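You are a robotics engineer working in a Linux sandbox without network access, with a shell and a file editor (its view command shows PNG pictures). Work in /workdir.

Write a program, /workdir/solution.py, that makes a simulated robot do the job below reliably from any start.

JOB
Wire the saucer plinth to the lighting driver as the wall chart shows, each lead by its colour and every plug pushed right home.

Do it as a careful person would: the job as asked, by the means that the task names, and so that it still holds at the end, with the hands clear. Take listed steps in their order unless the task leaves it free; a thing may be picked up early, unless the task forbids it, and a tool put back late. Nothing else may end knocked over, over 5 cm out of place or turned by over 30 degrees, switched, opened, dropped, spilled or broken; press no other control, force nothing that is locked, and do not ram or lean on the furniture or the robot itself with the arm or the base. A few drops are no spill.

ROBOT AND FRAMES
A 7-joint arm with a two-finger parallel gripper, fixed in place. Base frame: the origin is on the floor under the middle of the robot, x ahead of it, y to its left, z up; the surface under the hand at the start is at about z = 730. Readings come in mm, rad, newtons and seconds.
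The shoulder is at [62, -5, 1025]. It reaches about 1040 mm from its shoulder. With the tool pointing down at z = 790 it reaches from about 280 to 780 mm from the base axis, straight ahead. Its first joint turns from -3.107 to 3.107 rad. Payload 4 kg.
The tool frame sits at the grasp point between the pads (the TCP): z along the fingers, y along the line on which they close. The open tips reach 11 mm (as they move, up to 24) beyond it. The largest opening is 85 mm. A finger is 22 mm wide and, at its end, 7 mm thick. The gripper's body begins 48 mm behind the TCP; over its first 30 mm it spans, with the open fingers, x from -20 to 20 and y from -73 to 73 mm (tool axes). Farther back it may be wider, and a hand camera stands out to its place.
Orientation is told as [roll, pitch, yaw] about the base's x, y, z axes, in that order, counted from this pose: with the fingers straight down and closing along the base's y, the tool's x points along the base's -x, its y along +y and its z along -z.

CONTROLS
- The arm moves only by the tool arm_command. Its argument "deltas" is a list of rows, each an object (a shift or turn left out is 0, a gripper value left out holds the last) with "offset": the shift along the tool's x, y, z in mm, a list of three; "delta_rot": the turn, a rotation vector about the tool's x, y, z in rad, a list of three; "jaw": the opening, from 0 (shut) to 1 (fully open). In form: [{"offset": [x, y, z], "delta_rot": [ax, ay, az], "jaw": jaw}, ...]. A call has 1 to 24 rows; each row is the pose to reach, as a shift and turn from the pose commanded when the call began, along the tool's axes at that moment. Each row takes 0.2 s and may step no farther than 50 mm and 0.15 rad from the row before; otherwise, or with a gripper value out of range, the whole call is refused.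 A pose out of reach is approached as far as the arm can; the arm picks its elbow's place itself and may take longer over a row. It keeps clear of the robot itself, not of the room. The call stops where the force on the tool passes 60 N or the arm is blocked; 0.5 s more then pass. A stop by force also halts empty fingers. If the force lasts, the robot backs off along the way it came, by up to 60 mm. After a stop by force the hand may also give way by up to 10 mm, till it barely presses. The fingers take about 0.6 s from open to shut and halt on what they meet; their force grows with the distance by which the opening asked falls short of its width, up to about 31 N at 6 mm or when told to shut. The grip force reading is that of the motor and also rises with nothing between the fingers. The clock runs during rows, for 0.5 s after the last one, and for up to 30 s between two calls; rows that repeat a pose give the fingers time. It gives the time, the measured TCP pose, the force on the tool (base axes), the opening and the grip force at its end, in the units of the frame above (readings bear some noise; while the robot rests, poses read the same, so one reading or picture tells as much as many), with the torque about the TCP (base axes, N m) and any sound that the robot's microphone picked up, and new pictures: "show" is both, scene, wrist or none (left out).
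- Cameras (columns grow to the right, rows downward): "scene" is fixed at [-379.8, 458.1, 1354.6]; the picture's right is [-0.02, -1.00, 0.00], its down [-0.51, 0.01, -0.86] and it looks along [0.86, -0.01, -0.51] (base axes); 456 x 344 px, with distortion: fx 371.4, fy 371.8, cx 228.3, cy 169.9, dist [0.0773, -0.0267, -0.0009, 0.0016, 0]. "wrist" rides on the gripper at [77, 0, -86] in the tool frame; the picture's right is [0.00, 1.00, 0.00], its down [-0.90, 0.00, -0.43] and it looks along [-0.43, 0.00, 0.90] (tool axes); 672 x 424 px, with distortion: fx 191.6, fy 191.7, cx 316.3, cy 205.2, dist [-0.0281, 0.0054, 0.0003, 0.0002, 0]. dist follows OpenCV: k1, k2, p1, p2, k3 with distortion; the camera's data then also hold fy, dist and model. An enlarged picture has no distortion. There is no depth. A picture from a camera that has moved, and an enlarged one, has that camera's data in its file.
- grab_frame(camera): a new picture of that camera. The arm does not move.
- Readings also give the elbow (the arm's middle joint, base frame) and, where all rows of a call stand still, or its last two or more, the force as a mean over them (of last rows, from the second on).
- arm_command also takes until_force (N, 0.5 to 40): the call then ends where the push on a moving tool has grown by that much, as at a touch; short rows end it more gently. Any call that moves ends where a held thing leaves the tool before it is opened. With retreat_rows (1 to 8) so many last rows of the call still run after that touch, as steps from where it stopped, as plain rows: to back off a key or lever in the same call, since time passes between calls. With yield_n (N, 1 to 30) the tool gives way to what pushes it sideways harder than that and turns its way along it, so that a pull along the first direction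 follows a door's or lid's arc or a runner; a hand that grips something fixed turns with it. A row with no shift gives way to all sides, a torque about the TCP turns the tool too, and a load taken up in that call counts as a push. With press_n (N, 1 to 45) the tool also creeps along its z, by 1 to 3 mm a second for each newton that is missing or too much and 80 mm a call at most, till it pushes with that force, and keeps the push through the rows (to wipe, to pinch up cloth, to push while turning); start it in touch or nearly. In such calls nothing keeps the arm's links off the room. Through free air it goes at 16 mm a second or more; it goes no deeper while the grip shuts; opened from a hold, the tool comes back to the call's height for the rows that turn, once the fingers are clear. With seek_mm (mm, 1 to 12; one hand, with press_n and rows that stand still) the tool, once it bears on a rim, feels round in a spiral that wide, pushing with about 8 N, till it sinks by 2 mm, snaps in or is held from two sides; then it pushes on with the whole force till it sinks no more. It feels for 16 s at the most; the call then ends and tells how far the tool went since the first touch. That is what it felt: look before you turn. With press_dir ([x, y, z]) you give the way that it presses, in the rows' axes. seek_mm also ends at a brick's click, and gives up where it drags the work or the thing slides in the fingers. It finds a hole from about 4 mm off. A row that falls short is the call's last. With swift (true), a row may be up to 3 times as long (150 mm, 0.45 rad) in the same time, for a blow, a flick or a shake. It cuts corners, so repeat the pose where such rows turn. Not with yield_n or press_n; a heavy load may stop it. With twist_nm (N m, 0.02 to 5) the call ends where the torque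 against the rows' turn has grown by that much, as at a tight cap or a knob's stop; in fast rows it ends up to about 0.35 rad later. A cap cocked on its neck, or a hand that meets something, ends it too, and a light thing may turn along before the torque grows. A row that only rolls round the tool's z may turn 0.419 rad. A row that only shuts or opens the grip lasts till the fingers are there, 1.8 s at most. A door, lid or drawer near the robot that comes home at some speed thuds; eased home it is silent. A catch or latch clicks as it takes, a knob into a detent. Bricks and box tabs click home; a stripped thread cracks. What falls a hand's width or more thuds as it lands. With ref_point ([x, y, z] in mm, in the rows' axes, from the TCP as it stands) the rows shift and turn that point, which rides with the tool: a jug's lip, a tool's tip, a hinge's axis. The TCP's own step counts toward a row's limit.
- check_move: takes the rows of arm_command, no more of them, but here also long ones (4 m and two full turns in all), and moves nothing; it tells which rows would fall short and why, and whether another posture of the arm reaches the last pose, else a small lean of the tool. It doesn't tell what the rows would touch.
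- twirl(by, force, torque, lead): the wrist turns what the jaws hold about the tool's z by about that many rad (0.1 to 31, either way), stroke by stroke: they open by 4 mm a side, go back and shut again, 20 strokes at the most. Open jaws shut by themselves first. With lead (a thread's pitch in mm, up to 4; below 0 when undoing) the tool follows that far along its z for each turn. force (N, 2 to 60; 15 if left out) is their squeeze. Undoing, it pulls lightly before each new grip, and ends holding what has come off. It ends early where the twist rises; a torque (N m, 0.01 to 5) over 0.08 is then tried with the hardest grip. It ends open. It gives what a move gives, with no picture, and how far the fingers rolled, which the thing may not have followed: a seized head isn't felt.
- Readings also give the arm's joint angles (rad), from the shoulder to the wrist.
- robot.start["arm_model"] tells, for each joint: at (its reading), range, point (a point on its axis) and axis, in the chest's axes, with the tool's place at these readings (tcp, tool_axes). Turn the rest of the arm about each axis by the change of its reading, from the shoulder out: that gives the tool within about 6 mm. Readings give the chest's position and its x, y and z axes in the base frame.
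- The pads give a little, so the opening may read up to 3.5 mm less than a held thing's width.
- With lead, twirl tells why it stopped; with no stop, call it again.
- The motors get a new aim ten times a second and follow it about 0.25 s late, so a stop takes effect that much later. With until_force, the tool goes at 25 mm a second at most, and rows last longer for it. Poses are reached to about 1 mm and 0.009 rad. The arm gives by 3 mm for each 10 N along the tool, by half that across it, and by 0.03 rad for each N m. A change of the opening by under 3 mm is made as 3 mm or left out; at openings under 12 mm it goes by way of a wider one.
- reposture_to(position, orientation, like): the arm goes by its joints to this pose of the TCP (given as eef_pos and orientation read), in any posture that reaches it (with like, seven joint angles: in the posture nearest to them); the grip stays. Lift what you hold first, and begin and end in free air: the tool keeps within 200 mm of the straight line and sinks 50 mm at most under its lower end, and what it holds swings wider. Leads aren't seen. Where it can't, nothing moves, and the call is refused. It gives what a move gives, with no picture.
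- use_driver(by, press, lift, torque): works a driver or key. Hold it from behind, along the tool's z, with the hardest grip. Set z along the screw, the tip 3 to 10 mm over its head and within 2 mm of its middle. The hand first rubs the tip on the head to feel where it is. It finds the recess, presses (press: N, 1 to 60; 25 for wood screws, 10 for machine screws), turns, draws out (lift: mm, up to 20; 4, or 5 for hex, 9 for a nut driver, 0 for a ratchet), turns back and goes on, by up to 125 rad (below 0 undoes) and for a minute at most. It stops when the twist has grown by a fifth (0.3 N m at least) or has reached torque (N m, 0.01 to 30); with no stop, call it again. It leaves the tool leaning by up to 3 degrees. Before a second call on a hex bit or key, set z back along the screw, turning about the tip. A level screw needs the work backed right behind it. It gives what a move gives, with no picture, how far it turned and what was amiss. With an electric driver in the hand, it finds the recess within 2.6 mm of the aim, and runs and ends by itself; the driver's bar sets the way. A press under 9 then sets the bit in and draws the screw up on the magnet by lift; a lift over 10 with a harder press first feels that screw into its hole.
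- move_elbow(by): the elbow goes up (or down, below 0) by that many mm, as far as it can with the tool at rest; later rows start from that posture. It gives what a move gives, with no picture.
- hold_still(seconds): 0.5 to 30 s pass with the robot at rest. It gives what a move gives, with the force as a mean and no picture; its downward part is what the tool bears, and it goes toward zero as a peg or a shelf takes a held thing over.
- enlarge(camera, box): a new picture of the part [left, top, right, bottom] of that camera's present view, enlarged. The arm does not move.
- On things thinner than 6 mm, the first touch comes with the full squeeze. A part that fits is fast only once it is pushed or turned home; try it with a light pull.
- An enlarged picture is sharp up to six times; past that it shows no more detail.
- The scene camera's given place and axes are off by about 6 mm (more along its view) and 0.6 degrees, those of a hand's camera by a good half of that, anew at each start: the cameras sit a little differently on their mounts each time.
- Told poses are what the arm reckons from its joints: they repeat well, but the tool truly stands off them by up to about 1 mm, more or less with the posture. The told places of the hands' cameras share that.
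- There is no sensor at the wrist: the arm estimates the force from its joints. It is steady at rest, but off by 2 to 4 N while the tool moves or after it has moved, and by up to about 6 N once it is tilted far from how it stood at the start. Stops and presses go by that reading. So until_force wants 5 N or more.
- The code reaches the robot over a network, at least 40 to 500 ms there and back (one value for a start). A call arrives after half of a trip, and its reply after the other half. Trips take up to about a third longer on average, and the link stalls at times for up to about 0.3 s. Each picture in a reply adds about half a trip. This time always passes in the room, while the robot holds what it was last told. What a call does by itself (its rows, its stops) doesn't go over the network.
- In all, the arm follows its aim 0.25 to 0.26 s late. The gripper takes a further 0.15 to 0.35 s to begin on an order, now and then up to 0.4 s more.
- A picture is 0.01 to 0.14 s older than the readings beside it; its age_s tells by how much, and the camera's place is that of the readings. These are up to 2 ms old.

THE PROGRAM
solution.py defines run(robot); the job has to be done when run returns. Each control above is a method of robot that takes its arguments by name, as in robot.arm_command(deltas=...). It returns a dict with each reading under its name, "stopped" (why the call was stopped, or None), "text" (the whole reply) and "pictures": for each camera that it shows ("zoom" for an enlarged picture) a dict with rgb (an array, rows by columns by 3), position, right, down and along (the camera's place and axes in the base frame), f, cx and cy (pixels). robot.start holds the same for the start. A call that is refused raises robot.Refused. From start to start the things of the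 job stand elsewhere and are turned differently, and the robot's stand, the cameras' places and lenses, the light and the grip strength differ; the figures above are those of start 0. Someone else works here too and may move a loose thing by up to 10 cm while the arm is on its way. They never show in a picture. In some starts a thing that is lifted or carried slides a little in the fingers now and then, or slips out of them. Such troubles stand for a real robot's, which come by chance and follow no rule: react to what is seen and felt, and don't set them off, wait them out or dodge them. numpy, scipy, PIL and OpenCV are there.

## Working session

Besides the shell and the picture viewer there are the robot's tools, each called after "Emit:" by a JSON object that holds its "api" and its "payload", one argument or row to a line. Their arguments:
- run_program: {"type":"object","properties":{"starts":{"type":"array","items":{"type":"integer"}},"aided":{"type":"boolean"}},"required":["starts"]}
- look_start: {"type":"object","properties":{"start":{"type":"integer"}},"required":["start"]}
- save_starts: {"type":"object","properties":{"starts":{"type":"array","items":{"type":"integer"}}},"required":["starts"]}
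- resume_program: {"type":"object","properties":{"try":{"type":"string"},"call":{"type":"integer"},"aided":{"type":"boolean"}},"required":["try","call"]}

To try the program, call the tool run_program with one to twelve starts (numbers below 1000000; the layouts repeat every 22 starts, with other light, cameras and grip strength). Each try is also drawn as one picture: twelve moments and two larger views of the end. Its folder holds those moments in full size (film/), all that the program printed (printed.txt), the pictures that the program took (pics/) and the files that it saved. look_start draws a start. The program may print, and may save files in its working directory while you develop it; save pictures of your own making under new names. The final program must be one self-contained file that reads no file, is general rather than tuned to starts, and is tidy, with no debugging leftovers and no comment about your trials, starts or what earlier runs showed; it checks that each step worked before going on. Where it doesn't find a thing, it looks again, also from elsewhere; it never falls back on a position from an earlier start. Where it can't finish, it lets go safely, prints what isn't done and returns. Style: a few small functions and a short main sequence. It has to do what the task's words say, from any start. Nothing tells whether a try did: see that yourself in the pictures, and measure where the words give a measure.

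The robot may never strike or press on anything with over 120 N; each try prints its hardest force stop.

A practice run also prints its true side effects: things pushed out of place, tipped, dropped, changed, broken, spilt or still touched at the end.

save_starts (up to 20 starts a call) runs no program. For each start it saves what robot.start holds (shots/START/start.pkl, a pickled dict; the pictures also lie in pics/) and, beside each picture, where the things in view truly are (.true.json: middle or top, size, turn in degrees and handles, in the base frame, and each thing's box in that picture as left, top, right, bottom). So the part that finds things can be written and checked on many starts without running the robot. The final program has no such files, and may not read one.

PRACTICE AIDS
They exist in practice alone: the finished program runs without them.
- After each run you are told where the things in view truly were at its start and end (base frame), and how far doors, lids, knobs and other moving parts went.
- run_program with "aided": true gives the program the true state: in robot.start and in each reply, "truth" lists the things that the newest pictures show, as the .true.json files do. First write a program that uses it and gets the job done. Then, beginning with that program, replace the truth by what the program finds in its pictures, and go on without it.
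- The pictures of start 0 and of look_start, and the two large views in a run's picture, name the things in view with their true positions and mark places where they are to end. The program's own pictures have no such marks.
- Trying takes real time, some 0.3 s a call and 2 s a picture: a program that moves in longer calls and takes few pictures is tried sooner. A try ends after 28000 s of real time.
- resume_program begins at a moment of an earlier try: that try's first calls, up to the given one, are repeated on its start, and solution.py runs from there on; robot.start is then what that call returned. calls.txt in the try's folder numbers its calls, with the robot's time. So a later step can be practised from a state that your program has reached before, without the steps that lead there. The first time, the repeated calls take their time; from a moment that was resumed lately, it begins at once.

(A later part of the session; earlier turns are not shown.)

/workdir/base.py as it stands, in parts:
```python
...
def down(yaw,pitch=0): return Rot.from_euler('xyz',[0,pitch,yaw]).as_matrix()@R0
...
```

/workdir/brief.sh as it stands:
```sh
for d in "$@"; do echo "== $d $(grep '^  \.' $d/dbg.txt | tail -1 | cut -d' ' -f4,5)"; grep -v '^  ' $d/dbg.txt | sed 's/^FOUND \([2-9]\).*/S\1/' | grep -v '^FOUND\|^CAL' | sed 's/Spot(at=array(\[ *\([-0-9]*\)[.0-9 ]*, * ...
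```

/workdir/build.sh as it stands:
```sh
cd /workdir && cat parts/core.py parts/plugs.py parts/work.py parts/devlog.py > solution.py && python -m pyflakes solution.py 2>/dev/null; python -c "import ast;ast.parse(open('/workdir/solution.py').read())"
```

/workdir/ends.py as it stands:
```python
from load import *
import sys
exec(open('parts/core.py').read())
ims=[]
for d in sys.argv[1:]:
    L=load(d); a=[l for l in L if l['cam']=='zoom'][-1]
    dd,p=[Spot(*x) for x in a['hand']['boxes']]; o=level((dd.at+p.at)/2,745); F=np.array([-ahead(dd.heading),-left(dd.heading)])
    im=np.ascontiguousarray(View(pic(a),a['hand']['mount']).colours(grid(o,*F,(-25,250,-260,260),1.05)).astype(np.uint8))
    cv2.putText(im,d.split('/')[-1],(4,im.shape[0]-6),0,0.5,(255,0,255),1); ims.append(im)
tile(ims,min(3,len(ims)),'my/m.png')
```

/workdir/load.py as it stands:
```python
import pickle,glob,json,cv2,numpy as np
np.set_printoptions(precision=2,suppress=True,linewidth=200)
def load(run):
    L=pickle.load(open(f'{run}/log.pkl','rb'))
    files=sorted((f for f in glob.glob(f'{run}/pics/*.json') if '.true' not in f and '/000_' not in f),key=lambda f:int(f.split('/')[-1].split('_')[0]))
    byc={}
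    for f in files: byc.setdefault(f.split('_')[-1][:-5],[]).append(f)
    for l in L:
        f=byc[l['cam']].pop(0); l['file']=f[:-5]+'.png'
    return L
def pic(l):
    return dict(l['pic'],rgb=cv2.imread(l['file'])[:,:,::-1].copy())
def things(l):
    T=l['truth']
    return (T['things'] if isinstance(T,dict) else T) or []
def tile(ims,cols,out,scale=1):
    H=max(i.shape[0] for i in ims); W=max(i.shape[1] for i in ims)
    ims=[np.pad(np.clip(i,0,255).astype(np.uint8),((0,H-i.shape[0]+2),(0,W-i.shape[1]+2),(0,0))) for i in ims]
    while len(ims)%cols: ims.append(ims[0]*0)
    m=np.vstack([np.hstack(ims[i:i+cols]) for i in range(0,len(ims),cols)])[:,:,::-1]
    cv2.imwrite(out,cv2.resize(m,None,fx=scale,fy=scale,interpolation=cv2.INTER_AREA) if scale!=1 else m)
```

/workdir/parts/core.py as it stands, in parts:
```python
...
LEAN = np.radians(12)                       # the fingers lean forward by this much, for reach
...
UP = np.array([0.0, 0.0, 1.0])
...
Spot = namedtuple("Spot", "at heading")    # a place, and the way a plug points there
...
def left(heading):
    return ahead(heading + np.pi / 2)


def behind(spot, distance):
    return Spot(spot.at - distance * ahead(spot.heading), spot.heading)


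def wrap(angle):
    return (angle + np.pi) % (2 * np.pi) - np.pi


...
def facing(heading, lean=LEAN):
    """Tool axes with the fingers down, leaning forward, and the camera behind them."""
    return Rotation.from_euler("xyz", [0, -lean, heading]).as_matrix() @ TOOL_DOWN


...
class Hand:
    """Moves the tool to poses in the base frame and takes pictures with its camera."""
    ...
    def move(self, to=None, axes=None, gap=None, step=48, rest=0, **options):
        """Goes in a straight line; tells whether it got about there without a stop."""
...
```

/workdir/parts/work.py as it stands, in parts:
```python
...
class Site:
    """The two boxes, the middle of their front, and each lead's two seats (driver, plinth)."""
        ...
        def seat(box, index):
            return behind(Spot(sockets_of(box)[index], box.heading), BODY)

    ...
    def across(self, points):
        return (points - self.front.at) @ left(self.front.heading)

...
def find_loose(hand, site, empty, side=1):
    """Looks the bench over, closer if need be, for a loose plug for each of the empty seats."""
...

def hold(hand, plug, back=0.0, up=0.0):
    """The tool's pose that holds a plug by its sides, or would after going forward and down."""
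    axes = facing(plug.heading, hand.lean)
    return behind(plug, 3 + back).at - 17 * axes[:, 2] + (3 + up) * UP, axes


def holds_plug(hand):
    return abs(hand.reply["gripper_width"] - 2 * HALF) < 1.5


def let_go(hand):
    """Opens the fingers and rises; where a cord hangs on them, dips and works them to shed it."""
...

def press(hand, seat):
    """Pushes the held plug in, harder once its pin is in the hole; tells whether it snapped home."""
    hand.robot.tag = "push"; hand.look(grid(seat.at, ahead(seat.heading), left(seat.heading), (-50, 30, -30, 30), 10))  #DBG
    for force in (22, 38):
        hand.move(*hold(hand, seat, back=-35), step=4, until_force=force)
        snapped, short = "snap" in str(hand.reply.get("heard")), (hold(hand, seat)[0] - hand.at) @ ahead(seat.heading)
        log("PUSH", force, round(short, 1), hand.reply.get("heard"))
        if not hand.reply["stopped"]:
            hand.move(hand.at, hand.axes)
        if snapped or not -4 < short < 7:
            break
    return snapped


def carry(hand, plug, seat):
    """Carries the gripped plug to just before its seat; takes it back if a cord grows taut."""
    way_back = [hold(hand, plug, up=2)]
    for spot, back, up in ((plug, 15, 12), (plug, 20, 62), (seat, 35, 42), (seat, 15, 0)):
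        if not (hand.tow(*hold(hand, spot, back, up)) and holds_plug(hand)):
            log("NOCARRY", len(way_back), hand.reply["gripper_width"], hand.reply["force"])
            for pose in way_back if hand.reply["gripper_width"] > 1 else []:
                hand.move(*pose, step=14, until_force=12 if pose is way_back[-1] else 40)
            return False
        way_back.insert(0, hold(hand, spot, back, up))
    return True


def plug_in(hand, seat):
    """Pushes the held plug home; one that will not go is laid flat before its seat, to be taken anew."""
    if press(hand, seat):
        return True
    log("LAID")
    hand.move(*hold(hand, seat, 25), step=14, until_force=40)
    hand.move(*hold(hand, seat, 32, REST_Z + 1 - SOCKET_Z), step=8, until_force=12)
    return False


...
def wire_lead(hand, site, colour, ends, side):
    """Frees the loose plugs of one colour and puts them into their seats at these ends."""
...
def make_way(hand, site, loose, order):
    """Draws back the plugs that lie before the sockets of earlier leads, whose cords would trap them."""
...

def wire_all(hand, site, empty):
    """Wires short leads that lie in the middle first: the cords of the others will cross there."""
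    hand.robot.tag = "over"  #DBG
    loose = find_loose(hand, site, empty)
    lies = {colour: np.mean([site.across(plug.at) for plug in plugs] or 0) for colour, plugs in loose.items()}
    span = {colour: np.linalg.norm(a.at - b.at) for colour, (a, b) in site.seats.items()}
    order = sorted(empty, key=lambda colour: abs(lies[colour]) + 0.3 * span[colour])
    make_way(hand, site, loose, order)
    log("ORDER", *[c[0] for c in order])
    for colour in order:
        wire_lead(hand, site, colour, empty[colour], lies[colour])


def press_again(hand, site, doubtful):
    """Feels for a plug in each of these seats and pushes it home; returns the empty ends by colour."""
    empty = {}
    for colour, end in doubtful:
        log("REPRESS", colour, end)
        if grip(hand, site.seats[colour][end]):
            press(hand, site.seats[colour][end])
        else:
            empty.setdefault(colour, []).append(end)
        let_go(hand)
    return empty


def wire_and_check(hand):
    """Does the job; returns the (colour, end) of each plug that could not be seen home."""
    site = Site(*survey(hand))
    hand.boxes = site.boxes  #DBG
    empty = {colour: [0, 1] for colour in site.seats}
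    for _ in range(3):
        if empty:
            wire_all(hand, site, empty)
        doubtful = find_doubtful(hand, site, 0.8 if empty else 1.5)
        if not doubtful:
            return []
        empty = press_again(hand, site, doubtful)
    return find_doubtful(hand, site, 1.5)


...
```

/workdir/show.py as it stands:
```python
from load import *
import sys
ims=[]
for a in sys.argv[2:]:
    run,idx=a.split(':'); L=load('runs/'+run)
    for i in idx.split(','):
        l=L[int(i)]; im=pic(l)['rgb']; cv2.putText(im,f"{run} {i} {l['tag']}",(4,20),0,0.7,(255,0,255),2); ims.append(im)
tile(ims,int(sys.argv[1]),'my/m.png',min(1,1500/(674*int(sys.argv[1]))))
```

```bash
cd /workdir; sh brief.sh runs/018_start13[467] runs/018_start144 | cut -c1-3500; grep -c "thud\|FLIP" runs/018_*/dbg.txt; python ends.py runs/018_*
```

```text
== runs/018_start134 428 761.5
S2|S3|S4|S5|y h-0.2 0.92 34.2|CLEAR draw 57 @ 33 by 55|w6.5|g h-0.2 0.91 34.2|CLEAR draw 57 @ 33 by 55|w6.0|g h-0.1 0.91 49.3|CLEAR draw 57 @ 33 by 55|w6.0|ORDER w r b y g|w h-0.1 0.89 35.5|w h-0.1 0.89 34.5|P -0.1; w h-0.0 0.89 56.7|P 0.0; r h0.6 0.76 2.5|CLEAR aside 46 23 50 @ 36 by 28|TAUT|w1.3|r h0.0 0.92 32.4|P -0.6; S2|S3|S4|S5|S6|S7|S8|S9|r h0.6 0.78 1.4|CLEAR draw 51 17 49 @ 84 by 100|w2.1|r h-0.9 0.89 23.7|P -0.8; b h-0.0 0.89 19.3|b h-0.1 0.88 21.2|P -0.7; b h0.3 0.67 14.1|CLEAR aside 52 14 52 @ 28 by 49|w1.3|b h0.3 0.88 22.2|P -1.0; S2|y h-0.2 0.92 250.0|y h0.3 0.88 10.6|CLEAR draw 56 34 51 @ 38 by 60|TAUT|w2.3|S2|y h0.3 0.8 0.5|CLEAR aside 56 21 50 @ 44 by 47|w1.6|HOOKED [439.8  75.3 834.3] [4.4, 2.4, -4.1]|S2|y h0.3 0.78 0.0|CLEAR draw 56 23 48 @ 43 by 65|w2.3|S2|y h0.3 0.92 54.1|P -0.7; y h-1.3 0.91 70.6|P -0.7; g h-0.0 0.9 55.3|g h-0.4 0.86 10.9|CLEAR draw 56 56 52 @ 38 by 60|w2.3|g h-0.4 0.91 35.8|P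 0.1; g h1.5 0.88 10.8|CLEAR nose 40 55 52 @ 12 by 25|w13.3|g h1.6 0.89 11.8|CLEAR aside 27 48 52 @ 29 by 50|w1.6|g h1.5 0.88 21.2|P 0.6
GAPS r0.0 b0.0 y0.2 g0.0 w0.5 r0.2 b0.0 y0.0 g0.0 w0.0|
== runs/018_start136 429 863.9
r h0.6 0.91 27.6|CLEAR draw 57 @ 33 by 56|w5.4|r h0.6 0.95 37.5|CLEAR draw 57 @ 33 by 55|w6.1|y h1.3 0.92 33.5|CLEAR draw 57 @ 33 by 55|w5.4|g h0.2 0.9 32.9|CLEAR draw 57 @ 33 by 55|w6.1|ORDER w b r y g|w h0.2 0.88 32.7|w h0.3 0.89 31.9|P -1.0; w h0.5 0.89 63.1|P 4.5?|PP -1.4; b h0.2 0.88 34.4|b h0.2 0.69 4.3|CLEAR draw 53 4 51 @ 63 by 67|w2.7|b h0.0 0.88 12.5|CLEAR aside 45 26 48 @ 70 by 46|w1.7|b h-0.4 0.88 12.6|CLEAR aside 42 24 48 @ 71 by 51|w2.7|b h-0.7 0.88 13.0|CLEAR draw 46 33 48 @ 125 by 30|w2.4|b h-0.5 0.89 9.1|CLEAR nose 48 52 48 @ 16 by 19|w13.3|b h-0.5 0.87 21.7|P 4.1?|PP -1.0; b h-0.4 0.87 11.8|CLEAR draw 57 46 52 @ 33 by 48|w5.4|b h-0.4 0.87 28.9|P -0.2; r h1.1 0.86 9.5|CLEAR draw 52 -11 46 @ 78 by 100|w2.0|r h1.5 0.93 9.1|CLEAR aside 47 46 51 @ 34 by 37|TAUT|w1.7|r h1.5 0.92 10.6|CLEAR nose 46 55 51 @ 16 by 27|TAUT|w0.0|r h1.0 0.91 20.3|P -0.2; r h1.5 0.91 9.9|CLEAR nose 49 51 49 @ 16 by 30|w13.3|r h1.5 0.91 19.0|P -1.2; y h1.3 0.92 44.9|y h1.3 0.92 48.4|P 0.4; y h-0.4 0.92 68.2|P -0.1; g h0.2 0.9 44.6|g h0.2 0.9 37.1|P 5.1?|PP 1.7?|LAID|g h2.1 0.88 22.0|g h0.0 0.89 33.0|P -1.2; g h2.1 0.88 22.0|P 0.0
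GAPS r0.2 b0.0 y0.4 g-0.2 w0.0 r0.7 b0.4 y0.7 g0.4 w0.0|
== runs/018_start137 350 698.8
b h1.1 0.9 33.9|CLEAR draw 57 @ 33 by 55|w6.1|b h1.0 0.89 39.6|CLEAR draw 57 @ 33 by 55|w6.1|g h1.0 0.89 34.6|CLEAR draw 57 @ 33 by 55|w6.1|ORDER w r b g y|w h1.1 0.89 34.1|w h1.1 0.89 34.4|P -0.4; w h1.3 0.88 250.0|P -1.1; r h0.7 0.91 32.0|r h0.8 0.91 31.1|P -0.2; r h0.7 0.91 60.7|P 0.1; b h1.2 0.8 13.8|CLEAR draw 57 22 52 @ 33 by 55|w2.3|b h1.2 0.88 37.2|P -1.6; b h0.9 0.9 15.3|CLEAR draw 57 32 52 @ 33 by 56|w6.3|b h1.3 0.89 22.5|P 0.4; g h0.9 0.89 37.6|g h1.0 0.9 16.8|CLEAR draw 57 35 52 @ 33 by 55|w6.1|g h0.9 0.91 39.8|P -1.2; g h2.1 0.89 9.4|CLEAR aside 46 48 51 @ 32 by 36|w2.1|g h2.2 0.89 21.2|P -0.8; y h-0.1 0.92 32.0|y h-0.2 0.94 24.7|NOCARRY 1 13.2 [-0.8, -0.2, 2.4]|y h-0.1 0.91 32.4|y h-0.2 0.93 23.9|CLEAR nose 20 56 25 @ 8 by 78|LANDED [ 0.44 -0.14  4.2 ]|w19.1|y h-0.2 0.93 23.8|LANDED [ 0.01  0.97 22.77]|y h-0.2 0.9 22.0|CLEAR nose 21 48 38 @ 8 by 78|TAUT|w13.2|y h-0.2 0.92 24.5|P -0.4; y h-0.6 0.93 27.8|P -0.2
GAPS r0.2 b0.4 y0.0 g0.0 w0.0 r-0.4 b-0.5 y-0.2 g0.2 w-0.2|
== runs/018_start144 817 1509.2
r h0.8 0.92 33.5|CLEAR draw 57 @ 33 by 101|w2.3|r h0.9 0.91 44.0|CLEAR draw 57 @ 33 by 55|w6.4|ORDER w b r y g|w h1.0 0.89 34.2|w h0.9 0.88 34.9|P -2.8; w h1.0 0.89 250.0|P -0.4; S2|S3|S4|S5|S6|S7|S8|S9|b h0.5 0.89 29.2|b h0.4 0.61 7.4|CLEAR aside 46 8 49 @ 31 by 26|w1.7|HOOKED [408.8 360.1 797.1] [0.9, 3.1, -3.5]|b h0.2 0.83 8.8|CLEAR aside 43 24 52 @ 33 by 41|LANDED [1.37 2.8  7.2 ]|w15.9|b h0.1 0.88 10.3|CLEAR draw 45 36 42 @ 153 by 100|w2.9|S2|S3|S4|S5|S6|S7|S8|S9|b h0.1 0.85 10.1|CLEAR nose 57 51 -3 @ 16 by 28|w13.6|b h-0.3 0.89 13.2|CLEAR nose 53 56 52 @ 8 by 12|w13.3|S2|S3|S4|S5|S6|S7|b h-0.2 0.82 9.8|CLEAR draw 52 46 52 @ 82 by 91|w2.9|b h0.0 0.88 26.1|P 0.8; b h-0.5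 0.86 28.5|P 0.2; r h1.0 0.91 8.2|CLEAR draw 56 55 50 @ 38 by 61|LANDED [0.22 0.79 5.9 ]|w15.7|r h1.2 0.87 7.8|CLEAR aside 57 6 52 @ 33 by 37|w2.0|r h1.2 0.91 23.8|P -0.8; r h1.7 0.9 19.6|LANDED [2.01 1.74 6.07]|r h1.8 0.91 26.2|CLEAR draw 57 56 51 @ 33 by 55|w2.0|r h1.9 0.9 63.8|P 0.3; y h0.6 0.92 35.5|y h0.6 0.92 33.0|P -0.7; y h-0.5 0.91 69.3|P -0.1; g h0.6 0.9 29.6|g h0.7 0.91 33.8|P -1.4; g h2.1 0.89 12.4|CLEAR nose 41 54 51 @ 16 by 25|w12.8|g h2.2 0.88 24.3|P 2.9?|PP 0.0?|LAID|g h1.5 0.9 24.9|P 3.5?|PP 2.0?|LAID|g h1.5 0.9 21.6|CLEAR aside 38 56 50 @ 24 by 42|LANDED [1.33 0.4  6.1 ]|w15.7|g h1.4 0.9 26.0|P 4.1?|PP 2.2?|LAID|g h1.5 0.9 22.3|P 4.0?|PP 1.0?|LAID|g h1.5 0.9 21.4|CLEAR nose 38 56 42 @ 8 by 65|w12.8|g h1.8 0.89 15.7|CLEAR draw 46 56 35 @ 78 by 100|w1.7|g h2.1 0.89 11.3|CLEAR aside 45 22 50 @ 36 by 39|w2.3|g h1.9 0.89 14.3|CLEAR nose 41 56 52 @ 8 by 18|w12.8|g h1.9 0.89 16.5|P 7.4?|LAID
GAPS r0.5 b0.4 y0.7 g-31.8! w0.5 r0.5 b0.2 y0.5 g-0.2 w1.1|REPRESS green 0|REPRESS white 1|P -1.0?|PP -1.9?|ORDER g|g h1.5 0.9 19.4|P 2.7?|PP 0.0?|LAID|g h1.5 0.9 19.4|P 3.6?|PP 1.0?|LAID|g h1.5 0.9 19.2|CLEAR nose 37 56 43 @ 8 by 71|w12.8|g h1.8 0.9 23.4|P 3.4?|PP 0.9?|LAID|g h1.5 0.91 18.7|P 3.3?|PP 0.7?|LAID|g h1.5 0.9 17.2|CLEAR aside 38 48 42 @ 67 by 16|TAUT|w1.7|g h1.5 0.9 14.2|CLEAR nose 38 47 37 @ 16 by 69|TAUT|w12.8|g h1.6 0.9 8.8|CLEAR aside 36 26 51 @ 33 by 38|w2.9|g h1.7 0.9 9.5|CLEAR draw 37 32 30 @ 158 by 100|w2.0|g h1.7 0.91 8.0|CLEAR draw 48 28 45 @ 123 by 100|w2.9|g h1.4 0.91 8.4|CLEAR draw 57 23 43 @ 33 by 56|w6.1|g h1.5 0.89 49.2|P -0.2
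GAPS r0.4 b0.9 y1.1 g0.0 w0.4 r0.5 b0.2 y0.5 g0.0 w-0.2|REPRESS blue 0|P -1.6?|PP -2.2?|REPRESS yellow 0|P -1.2?|PP -1.6?
GAPS r0.0 b-0.3 y0.0 g-0.5 w0.0 r0.5 b0.4 y0.2 g-0.2 w-0.4|
runs/018_start132/dbg.txt:0
runs/018_start133/dbg.txt:0
runs/018_start134/dbg.txt:0
runs/018_start136/dbg.txt:0
runs/018_start137/dbg.txt:0
runs/018_start142/dbg.txt:0
runs/018_start144/dbg.txt:0
runs/018_start147/dbg.txt:0
```

View /workdir/my/m.png

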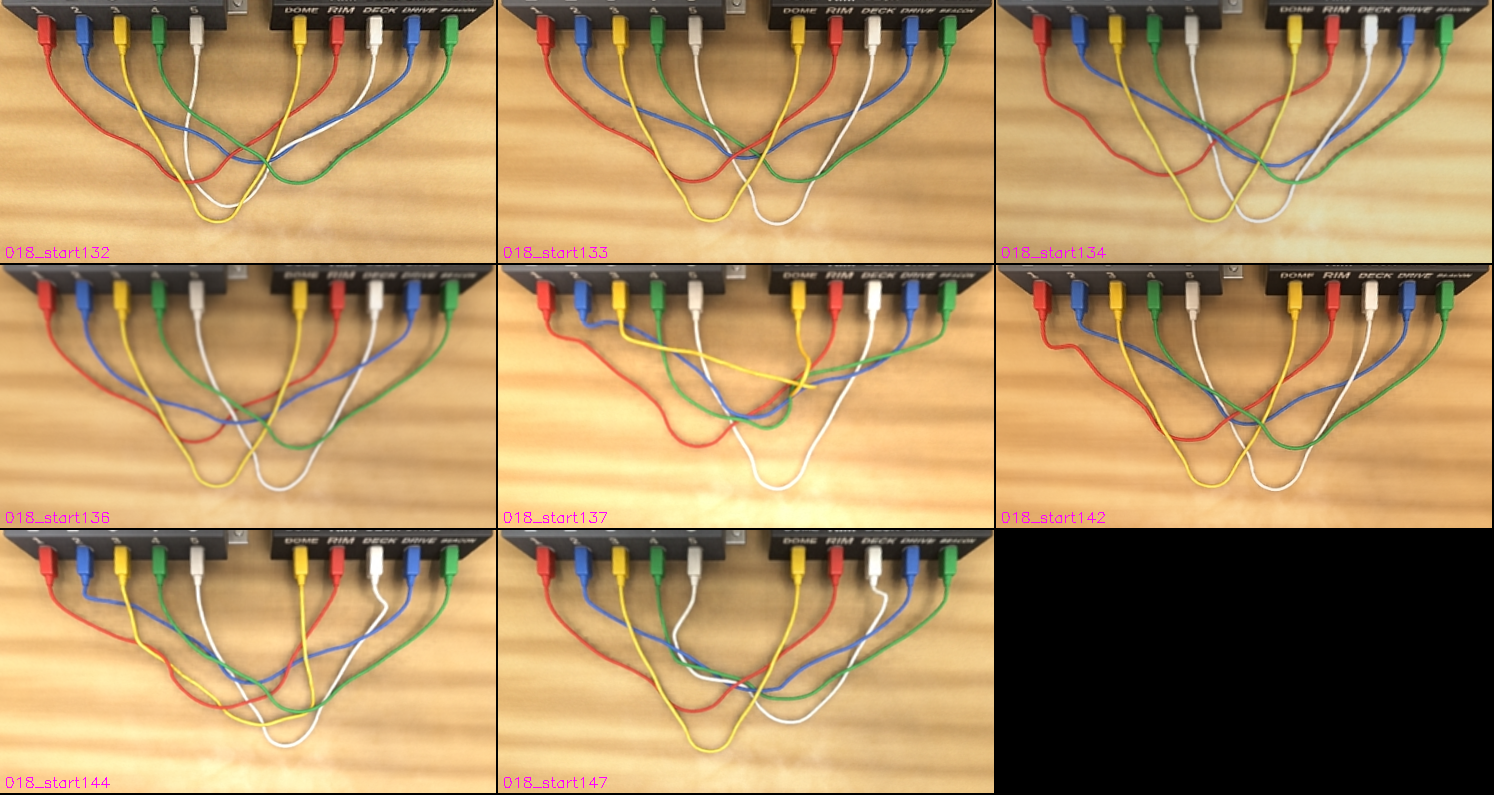

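```bash
cd /workdir; grep -A3 "pic .* push" runs/018_start144/dbg.txt | grep "pic\|PUSH 22" | awk '/pic/{printf "%s@%s ",$6,$2} /PUSH/{printf "%s %s; ",$3,$4}'; echo; grep -A3 "pic .* push" runs/018_start136/dbg.txt | grep "pic\|PUSH 22" | awk '/pic/{printf "%s@%s ",$6,$2} /PUSH/{printf "%s %s; ",$3,$4}'
```

```text
18@65 -2.8 snap; 21@81 -0.4 snap; 69@238 0.8 snap; 73@256 0.2 snap; 82@298 -0.8 snap; 90@338 0.3 snap; 94@356 -0.7 snap; 97@372 -0.1 snap; 101@390 -1.4 snap; 107@421 2.9 None; 110@440 3.5 None; 116@470 4.1 None; 119@489 4.0 None; 134@567 7.4 None; 137@587 -1.0 None; 141@606 2.7 None; 144@625 3.6 None; 150@659 3.4 None; 153@678 3.3 None; 175@787 -0.2 snap; 178@799 -1.6 None; 179@808 -1.2 None; 
21@89 -1.0 snap; 25@107 4.5 None; 47@205 4.1 None; 53@237 -0.2 snap; 65@297 -0.2 snap; 71@328 -1.2 snap; 75@346 0.4 snap; 78@362 -0.1 snap; 82@380 5.1 None; 87@403 -1.2 snap; 91@421 0.0 snap; 
```

```bash
cd /workdir; python show.py 4 018_start144:101,106,107,109,110,116,119,134,141,150,174,175 018_start136:25,47,82,87
```

```text
(no output)
```

View /workdir/my/m.png

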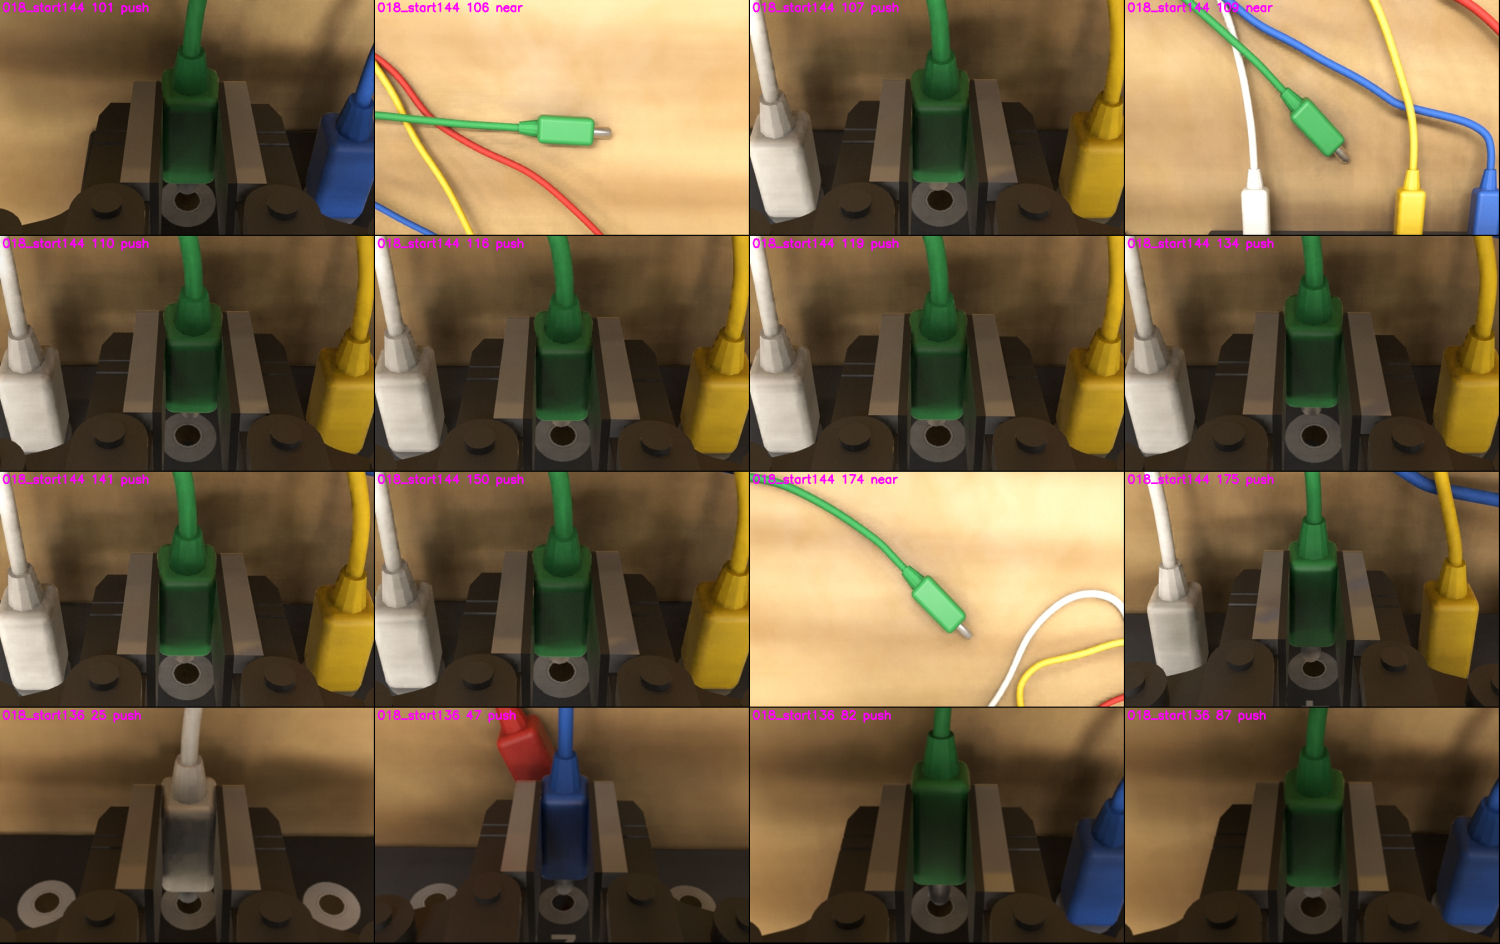

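```bash
cd /workdir; python - <<'E'
p='parts/work.py'; s=open(p).read()
old=s[s.index("def hold("):s.index("def holds_plug")]
new='''def hold(hand, plug, back=0.0, up=0.0, tilt=0.0):
    """The tool's pose that holds a plug by its sides, or would after going forward and down.

    With a tilt, it is the pose for a plug that hangs nose down in the fingers by that angle."""
    axes, tilted = facing(plug.heading, hand.lean + tilt), facing(plug.heading, tilt)
    return behind(plug, back - 10).at + up * UP + tilted @ [13, 0, -3] - 17 * axes[:, 2], axes


'''
s=s.replace(old,new)
s=s.replace("def press(hand, seat):","def press(hand, seat, tilt=0.0):")
s=s.replace("hand.move(*hold(hand, seat, back=-35), step=4","hand.move(*hold(hand, seat, -35, 0, tilt), step=4")
s=s.replace("(hold(hand, seat)[0] - hand.at)","(hold(hand, seat, tilt=tilt)[0] - hand.at)")
old=s[s.index("def plug_in"):s.index("    log(\"LAID\")")]
new='''def plug_in(hand, seat):
    """Pushes the held plug home, at several tilts if need be; else lays it down before its seat."""
    for tilt in np.maximum(np.radians([2, 11, -7, 20]), np.radians(-3) - hand.lean):
        hand.move(*hold(hand, seat, 15, 0, tilt), step=8, until_force=40)
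        if holds_plug(hand) and press(hand, seat, tilt):
            return True
'''
s=s.replace(old,new)
open(p,'w').write(s)
E
cat > rock.py <<'E'
import sys,re
run,colour,end=sys.argv[1:4]
cal=re.search(r'^CAL.*rms [\d.]+ (.*)$',open(f'runs/{run}/dbg.txt').read(),re.M)[1]
src=''.join(open(f'parts/{n}.py').read() for n in('core','plugs','work'))
src+=f'''
def log(*a): print(*a,end='|')
class R:
    def __init__(s,r): s.r=r; s.start=dict(r.start,pictures=r.grab_frame(camera='wrist')['pictures'])
    def __getattr__(s,n): return getattr(s.r,n)
def run(robot):
    array=np.array
    hand=Hand(R(robot)); hand.lean=-robot.start['orientation'][1]
    site=Site(*[Spot(a,np.radians(h)) for a,h in {cal}])
    print(plug_in(hand,site.seats['{colour}'][{end}])); let_go(hand)
'''
open('solution.py','w').write(src)
E
python - <<'E'
exec(open('/workdir/parts/core.py').read()+open('/workdir/parts/plugs.py').read()+open('/workdir/parts/work.py').read())
class H: lean=LEAN
p=Spot(np.array([500.,0,757]),0.)
print(hold(H,p)[0], behind(p,3).at-17*facing(0)[:,2]+3*UP, hold(H,p,15,0,0.2)[0], hold(H,p,15,0,0)[0])
E
python rock.py 018_start144 green 0
```

```text
[493.46550126   0.         776.62850921] [493.46550126   0.         776.62850921] [474.89550761   0.         772.95234805] [478.46550126   0.         776.62850921]
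```

Emit:
{"api": "resume_program", "payload": {
  "try": "018_start144",
  "call": 420
}}

```text
start 144: the program ran to its end; ended at 794 s after 6 calls; force stops 0; side effects: none; picture: runs/019_start144/film.png
truly, at the start (base frame, mm): green lead middle [15.0, 527.0, 733.0]; green plug middle [105.0, 613.0, 736.0], turned -56.0 degrees; green plug middle [128.0, 580.0, 736.0], turned -56.0 degrees; red lead middle [117.0, 510.0, 733.0]; red plug middle [186.0, 614.0, 736.0], turned -43.0 degrees; red plug middle [216.0, 586.0, 736.0], turned -43.0 degrees; white lead middle [188.0, 360.0, 733.0]; white plug middle [238.0, 476.0, 736.0], turned -32.0 degrees; white plug middle [269.0, 451.0, 736.0], turned -34.0 degrees; blue lead middle [235.0, 300.0, 733.0]; blue plug middle [338.0, 369.0, 736.0], turned -61.0 degrees; blue plug middle [355.0, 333.0, 736.0], turned -66.0 degrees; yellow lead middle [351.0, 196.0, 732.0]; yellow plug middle [435.0, 288.0, 736.0], turned -52.0 degrees; yellow plug middle [460.0, 256.0, 736.0], turned -52.0 degrees; spacer middle [520.0, 152.0, 743.0], turned -45.0 degrees
truly, at the end (base frame, mm): green lead middle [316.0, 399.0, 745.0]; green plug middle [279.0, 569.0, 757.0], turned -45.0 degrees; green plug middle [488.0, 362.0, 756.0], turned -46.0 degrees; red lead middle [237.0, 480.0, 741.0]; red plug middle [200.0, 650.0, 756.0], turned -44.0 degrees; red plug middle [407.0, 443.0, 756.0], turned -46.0 degrees; white lead middle [295.0, 403.0, 738.0]; white plug middle [307.0, 543.0, 756.0], turned -45.0 degrees; white plug middle [433.0, 416.0, 756.0], turned -46.0 degrees; blue lead middle [292.0, 448.0, 743.0]; blue plug middle [227.0, 623.0, 756.0], turned -44.0 degrees; blue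 plug middle [461.0, 389.0, 756.0], turned -46.0 degrees; yellow lead middle [237.0, 451.0, 741.0]; yellow plug middle [253.0, 597.0, 756.0], turned -45.0 degrees; yellow plug middle [380.0, 470.0, 755.0], turned -45.0 degrees; crew cabin middle [-23.0, 716.0, 775.0], turned -45.0 degrees
PUSH 22 0.4 snap|True
```

Emit:
{"api": "resume_program", "payload": {
  "try": "018_start144",
  "call": 566
}}

```text
start 144: the program ran to its end; ended at 1062 s after 7 calls; force stops 0; side effects: none; picture: runs/020_start144/film.png
truly, at the start (base frame, mm): green lead middle [15.0, 527.0, 733.0]; green plug middle [105.0, 613.0, 736.0], turned -56.0 degrees; green plug middle [128.0, 580.0, 736.0], turned -56.0 degrees; red lead middle [117.0, 510.0, 733.0]; red plug middle [186.0, 614.0, 736.0], turned -43.0 degrees; red plug middle [216.0, 586.0, 736.0], turned -43.0 degrees; white lead middle [188.0, 360.0, 733.0]; white plug middle [238.0, 476.0, 736.0], turned -32.0 degrees; white plug middle [269.0, 451.0, 736.0], turned -34.0 degrees; blue lead middle [235.0, 300.0, 733.0]; blue plug middle [338.0, 369.0, 736.0], turned -61.0 degrees; blue plug middle [355.0, 333.0, 736.0], turned -66.0 degrees; yellow lead middle [351.0, 196.0, 732.0]; yellow plug middle [435.0, 288.0, 736.0], turned -52.0 degrees; yellow plug middle [460.0, 256.0, 736.0], turned -52.0 degrees; spacer middle [520.0, 152.0, 743.0], turned -45.0 degrees
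truly, at the end (base frame, mm): green lead middle [317.0, 399.0, 745.0]; green plug middle [280.0, 570.0, 757.0], turned -45.0 degrees; green plug middle [488.0, 362.0, 756.0], turned -46.0 degrees; red lead middle [229.0, 488.0, 742.0]; red plug middle [200.0, 650.0, 756.0], turned -44.0 degrees; red plug middle [407.0, 443.0, 756.0], turned -48.0 degrees; white lead middle [296.0, 402.0, 738.0]; white plug middle [307.0, 543.0, 756.0], turned -45.0 degrees; white plug middle [434.0, 415.0, 756.0], turned -46.0 degrees; blue lead middle [292.0, 449.0, 742.0]; blue plug middle [226.0, 623.0, 756.0], turned -44.0 degrees; blue plug middle [461.0, 389.0, 756.0], turned -46.0 degrees; yellow lead middle [239.0, 449.0, 741.0]; yellow plug middle [253.0, 596.0, 756.0], turned -43.0 degrees; yellow plug middle [380.0, 470.0, 756.0], turned -46.0 degrees; crew cabin middle [-23.0, 716.0, 775.0], turned -45.0 degrees
PUSH 22 0.6 None|PUSH 38 -1.7 snap|True
```

```bash
cd /workdir; cat > aim.py <<'E'
import re,glob,sys,numpy as np
exec(open('parts/core.py').read()+open('parts/plugs.py').read()+open('parts/work.py').read())
array=np.array; R=[]
for d in sys.argv[1:]:
    L=open(d+'/dbg.txt').read(); cal=eval(re.search(r'^CAL.*rms [\d.]+ (.*)$',L,re.M)[1])
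    site=Site(*[Spot(a,np.radians(h)) for a,h in cal]); L=L.split('\n'); rep=False
    for i,l in enumerate(L):
        if l.startswith('REPRESS'): rep=True
        if l.startswith('CLOSE'): rep=False
        if 'pic' in l and ' push ' in l and not rep:
            m=re.match(r'  \. (\d+) ([\d.]+) (\[.*?\]) (\[.*?\])',L[i-1]); at=array(eval(m[3])); o=eval(m[4])
            class H: lean=LEAN if -o[1]>0.19 else -o[1]
            seat=min((s for v in site.seats.values() for s in v),key=lambda s:np.linalg.norm(s.at-at))
            e=at-hold(H,seat,15)[0]; res=[x for x in L[i+1:i+7] if x.startswith('PUSH')]
            k=0 if 'snap' in res[0] else 1 if len(res)>1 and 'snap' in res[1] else 2
            R.append([e@left(seat.heading),e[2],np.degrees(o[1]+H.lean),np.degrees(wrap(o[2]-seat.heading)),k])
            if k==2: print(d,m[1],np.round(R[-1],2))
R=array(R)
for k in range(3): print(k,(R[:,4]==k).sum(),R[R[:,4]==k,:4].mean(0).round(2),R[R[:,4]==k,:4].std(0).round(2))
E
python aim.py runs/018_* runs/016_* runs/014_start12*
```

```text
runs/018_start136 379 [ 0.61  0.07  0.48 -0.18  2.  ]
runs/018_start144 420 [ 0.2   0.47 -0.2  -0.08  2.  ]
runs/018_start144 439 [ 0.98 -0.93 -0.03  0.32  2.  ]
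runs/018_start144 469 [0.07 0.47 0.08 0.21 2.  ]
runs/018_start144 488 [-0.14 -0.23  0.2   0.32  2.  ]
runs/018_start144 566 [-0.22 -0.23  0.03 -0.2   2.  ]
runs/018_start144 605 [-0.36 -0.03 -0.32  0.09  2.  ]
runs/018_start144 624 [ 0.56 -0.53 -0.32  0.21  2.  ]
runs/018_start144 658 [-0.43  0.17 -0.09  0.32  2.  ]
runs/018_start144 677 [0.41 0.27 0.03 0.21 2.  ]
runs/016_start127 276 [-0.2   0.27  0.31  0.02  2.  ]
runs/016_start127 297 [-0.63 -0.53  0.48 -0.04  2.  ]
0 154 [ 0.03 -0.09  0.02 -0.01] [0.51 0.57 0.21 0.2 ]
1 16 [-0.1  -0.06 -0.02  0.07] [0.57 0.39 0.11 0.22]
2 12 [ 0.07 -0.06  0.05  0.1 ] [0.47 0.42 0.26 0.18]
```

```bash
cd /workdir; python rock.py 016_start127 yellow 0
```

```text
(no output)
```

Emit:
{"api": "resume_program", "payload": {
  "try": "016_start127",
  "call": 297
}}

```text
start 127: the program ran to its end; ended at 671 s after 10 calls; force stops 0; side effects: none; picture: runs/021_start127/film.png
truly, at the start (base frame, mm): green lead middle [-15.0, 599.0, 733.0]; green plug middle [68.0, 692.0, 736.0], turned -51.0 degrees; green plug middle [93.0, 661.0, 736.0], turned -51.0 degrees; red lead middle [94.0, 504.0, 733.0]; red plug middle [196.0, 575.0, 736.0], turned -64.0 degrees; red plug middle [213.0, 539.0, 736.0], turned -64.0 degrees; white lead middle [173.0, 385.0, 732.0]; white plug middle [246.0, 486.0, 736.0], turned -45.0 degrees; white plug middle [274.0, 457.0, 736.0], turned -45.0 degrees; blue lead middle [285.0, 290.0, 733.0]; blue plug middle [311.0, 411.0, 736.0], turned -23.0 degrees; blue plug middle [349.0, 398.0, 736.0], turned -20.0 degrees; yellow lead middle [269.0, 253.0, 734.0]; yellow plug middle [351.0, 343.0, 736.0], turned -55.0 degrees; yellow plug middle [381.0, 311.0, 736.0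], turned -48.0 degrees; crew cabin middle [-59.0, 752.0, 775.0], turned -45.0 degrees
truly, at the end (base frame, mm): green lead middle [-39.0, 598.0, 733.0]; green plug middle [68.0, 692.0, 736.0], turned -51.0 degrees; green plug middle [58.0, 628.0, 736.0], turned -42.0 degrees; red lead middle [201.0, 517.0, 742.0]; red plug middle [164.0, 686.0, 756.0], turned -44.0 degrees; red plug middle [372.0, 478.0, 756.0], turned -46.0 degrees; white lead middle [242.0, 453.0, 738.0]; white plug middle [272.0, 578.0, 756.0], turned -45.0 degrees; white plug middle [398.0, 451.0, 756.0], turned -47.0 degrees; blue lead middle [247.0, 487.0, 746.0]; blue plug middle [191.0, 659.0, 756.0], turned -44.0 degrees; blue plug middle [425.0, 424.0, 756.0], turned -46.0 degrees; yellow lead middle [211.0, 447.0, 737.0]; yellow plug middle [217.0, 632.0, 755.0], turned -45.0 degrees; yellow plug middle [359.0, 325.0, 736.0], turned -114.0 degrees; crew cabin middle [-59.0, 752.0, 775.0], turned -45.0 degrees
PUSH 22 5.2 None|PUSH 38 2.3 None|PUSH 22 0.4 snap|True
```

```bash
cd /workdir; python rock.py 015_start117 yellow 0
```

```text
(no output)
```

Emit:
{"api": "resume_program", "payload": {
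  "try": "015_start117",
  "call": 775
}}

```text
start 117: the program ran to its end; ended at 1400 s after 17 calls; force stops 0; side effects: none; picture: runs/022_start117/film.png
truly, at the start (base frame, mm): green lead middle [398.0, 471.0, 733.0]; green plug middle [519.0, 444.0, 736.0], turned -111.0 degrees; green plug middle [505.0, 407.0, 736.0], turned -111.0 degrees; red lead middle [354.0, 366.0, 733.0]; red plug middle [478.0, 364.0, 736.0], turned -100.0 degrees; red plug middle [471.0, 325.0, 736.0], turned -100.0 degrees; white lead middle [321.0, 290.0, 732.0]; white plug middle [444.0, 271.0, 736.0], turned -108.0 degrees; white plug middle [432.0, 233.0, 736.0], turned -108.0 degrees; blue lead middle [358.0, 110.0, 733.0]; blue plug middle [487.0, 140.0, 736.0], turned -84.0 degrees; blue plug middle [474.0, 102.0, 736.0], turned -84.0 degrees; yellow lead middle [389.0, 53.0, 733.0]; yellow plug middle [512.0, 41.0, 736.0], turned -103.0 degrees; yellow plug middle [503.0, 2.0, 736.0], turned -103.0 degrees; spacer middle [425.0, -160.0, 743.0], turned -90.0 degrees
truly, at the end (base frame, mm): green lead middle [473.0, 187.0, 751.0]; green plug middle [551.0, 305.0, 756.0], turned -90.0 degrees; green plug middle [551.0, 12.0, 756.0], turned -92.0 degrees; red lead middle [466.0, 276.0, 744.0]; red plug middle [551.0, 419.0, 756.0], turned -90.0 degrees; red plug middle [550.0, 126.0, 756.0], turned -91.0 degrees; white lead middle [449.0, 181.0, 747.0]; white plug middle [551.0, 267.0, 756.0], turned -90.0 degrees; white plug middle [551.0, 87.0, 756.0], turned -91.0 degrees; blue lead middle [477.0, 208.0, 745.0]; blue plug middle [550.0, 382.0, 756.0], turned -91.0 degrees; blue plug middle [551.0, 50.0, 756.0], turned -91.0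 degrees; yellow lead middle [430.0, 210.0, 740.0]; yellow plug middle [550.0, 343.0, 757.0], turned -90.0 degrees; yellow plug middle [429.0, 20.0, 736.0], turned -172.0 degrees; crew cabin middle [440.0, 623.0, 775.0], turned -90.0 degrees
PUSH 22 6.8 None|PUSH 38 6.2 None|PUSH 22 7.6 None|PUSH 22 6.8 None|PUSH 38 5.9 None|PUSH 22 -0.3 snap|True
```

```bash
cd /workdir; python rock.py 018_start136 green 1
```

```text
(no output)
```

Emit:
{"api": "resume_program", "payload": {
  "try": "018_start136",
  "call": 379
}}

```text
start 136: the program ran to its end; ended at 806 s after 22 calls; force stops 0; side effects: none; picture: runs/023_start136/film.png
truly, at the start (base frame, mm): green lead middle [46.0, 527.0, 733.0]; green plug middle [160.0, 577.0, 736.0], turned -76.0 degrees; green plug middle [170.0, 538.0, 736.0], turned -76.0 degrees; red lead middle [172.0, 440.0, 733.0]; red plug middle [254.0, 531.0, 736.0], turned -50.0 degrees; red plug middle [278.0, 506.0, 736.0], turned -56.0 degrees; white lead middle [198.0, 389.0, 733.0]; white plug middle [318.0, 432.0, 736.0], turned -71.0 degrees; white plug middle [320.0, 393.0, 736.0], turned -77.0 degrees; blue lead middle [186.0, 269.0, 732.0]; blue plug middle [299.0, 321.0, 736.0], turned -74.0 degrees; blue plug middle [310.0, 283.0, 736.0], turned -74.0 degrees; yellow lead middle [422.0, 169.0, 732.0]; yellow plug middle [429.0, 293.0, 736.0], turned -12.0 degrees; yellow plug middle [468.0, 284.0, 736.0], turned -12.0 degrees; crew cabin middle [12.0, 681.0, 775.0], turned -45.0 degrees
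truly, at the end (base frame, mm): green lead middle [310.0, 342.0, 736.0]; green plug middle [187.0, 499.0, 737.0], turned 36.0 degrees; green plug middle [493.0, 295.0, 744.0], turned -74.0 degrees; red lead middle [276.0, 446.0, 739.0]; red plug middle [235.0, 615.0, 756.0], turned -44.0 degrees; red plug middle [443.0, 407.0, 756.0], turned -45.0 degrees; white lead middle [325.0, 363.0, 739.0]; white plug middle [342.0, 508.0, 756.0], turned -44.0 degrees; white plug middle [470.0, 381.0, 756.0], turned -45.0 degrees; blue lead middle [315.0, 416.0, 744.0]; blue plug middle [262.0, 588.0, 756.0], turned -44.0 degrees; blue plug middle [496.0, 354.0, 756.0], turned -47.0 degrees; yellow lead middle [276.0, 413.0, 742.0]; yellow plug middle [289.0, 561.0, 756.0], turned -44.0 degrees; yellow plug middle [416.0, 434.0, 756.0], turned -45.0 degrees; spacer middle [555.0, 117.0, 743.0], turned -45.0 degrees
PUSH 22 5.0 None|PUSH 38 3.0 None|PUSH 22 4.6 None|PUSH 38 -5.1 None|PUSH 22 -0.3 None|PUSH 38 -6.4 None|PUSH 22 -2.5 None|PUSH 38 -3.8 None|LAID|False
```

```bash
cd /workdir; python - <<'E'
p='parts/work.py'; s=open(p).read()
s=s.replace("for tilt in np.maximum(np.radians([2, 11, -7, 20]), np.radians(-3) - hand.lean):","for tilt in np.radians([2, 11, 20]):")
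s=s.replace("((plug, 15, 12), (plug, 20, 62), (seat, 35, 42), (seat, 15, 0))","((plug, 15, 12), (plug, 20, 62), (seat, 35, 42), (seat, 18, 0))")
old=s[s.index("def wire_all"):s.index("def press_again")]
new='''def wire_all(hand, site, empty):
    """Wires short leads that lie in the middle first: the cords of the others will cross there."""
    span = {colour: np.linalg.norm(a.at - b.at) for colour, (a, b) in site.seats.items()}
    while empty:
        hand.robot.tag = "over"  #DBG
        loose = find_loose(hand, site, empty)
        lies = {colour: np.mean([site.across(plug.at) for plug in plugs] or 0) for colour, plugs in loose.items()}
        order = sorted(empty, key=lambda colour: abs(lies[colour]) + 0.3 * span[colour])
        log("ORDER", "".join(c[0] for c in order))
        make_way(hand, site, loose, order)
        wire_lead(hand, site, order[0], empty[order[0]], lies[order[0]])
        empty = {colour: empty[colour] for colour in order[1:]}


'''
s=s.replace(old,new)
s=s.replace('''        if empty:
            wire_all(hand, site, empty)
''','''        wire_all(hand, site, empty)
''')
open(p,'w').write(s)
E
sh build.sh; sed -i 's/s\/^FOUND \\(\[2-9\]\\).\*\/S\\1\//s\/^FOUND \\([259]\\).*\/S\\1\//' brief.sh; sed -n '/^def plug_in/,/^# ---/p' solution.py
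```

```text
def plug_in(hand, seat):
    """Pushes the held plug home, at several tilts if need be; else lays it down before its seat."""
    for tilt in np.radians([2, 11, 20]):
        hand.move(*hold(hand, seat, 15, 0, tilt), step=8, until_force=40)
        if holds_plug(hand) and press(hand, seat, tilt):
            return True
    log("LAID")
    hand.move(*hold(hand, seat, 25), step=14, until_force=40)
    hand.move(*hold(hand, seat, 32, REST_Z + 1 - SOCKET_Z), step=8, until_force=12)
    return False


# ---------------------------------------------------------------- freeing a plug
```

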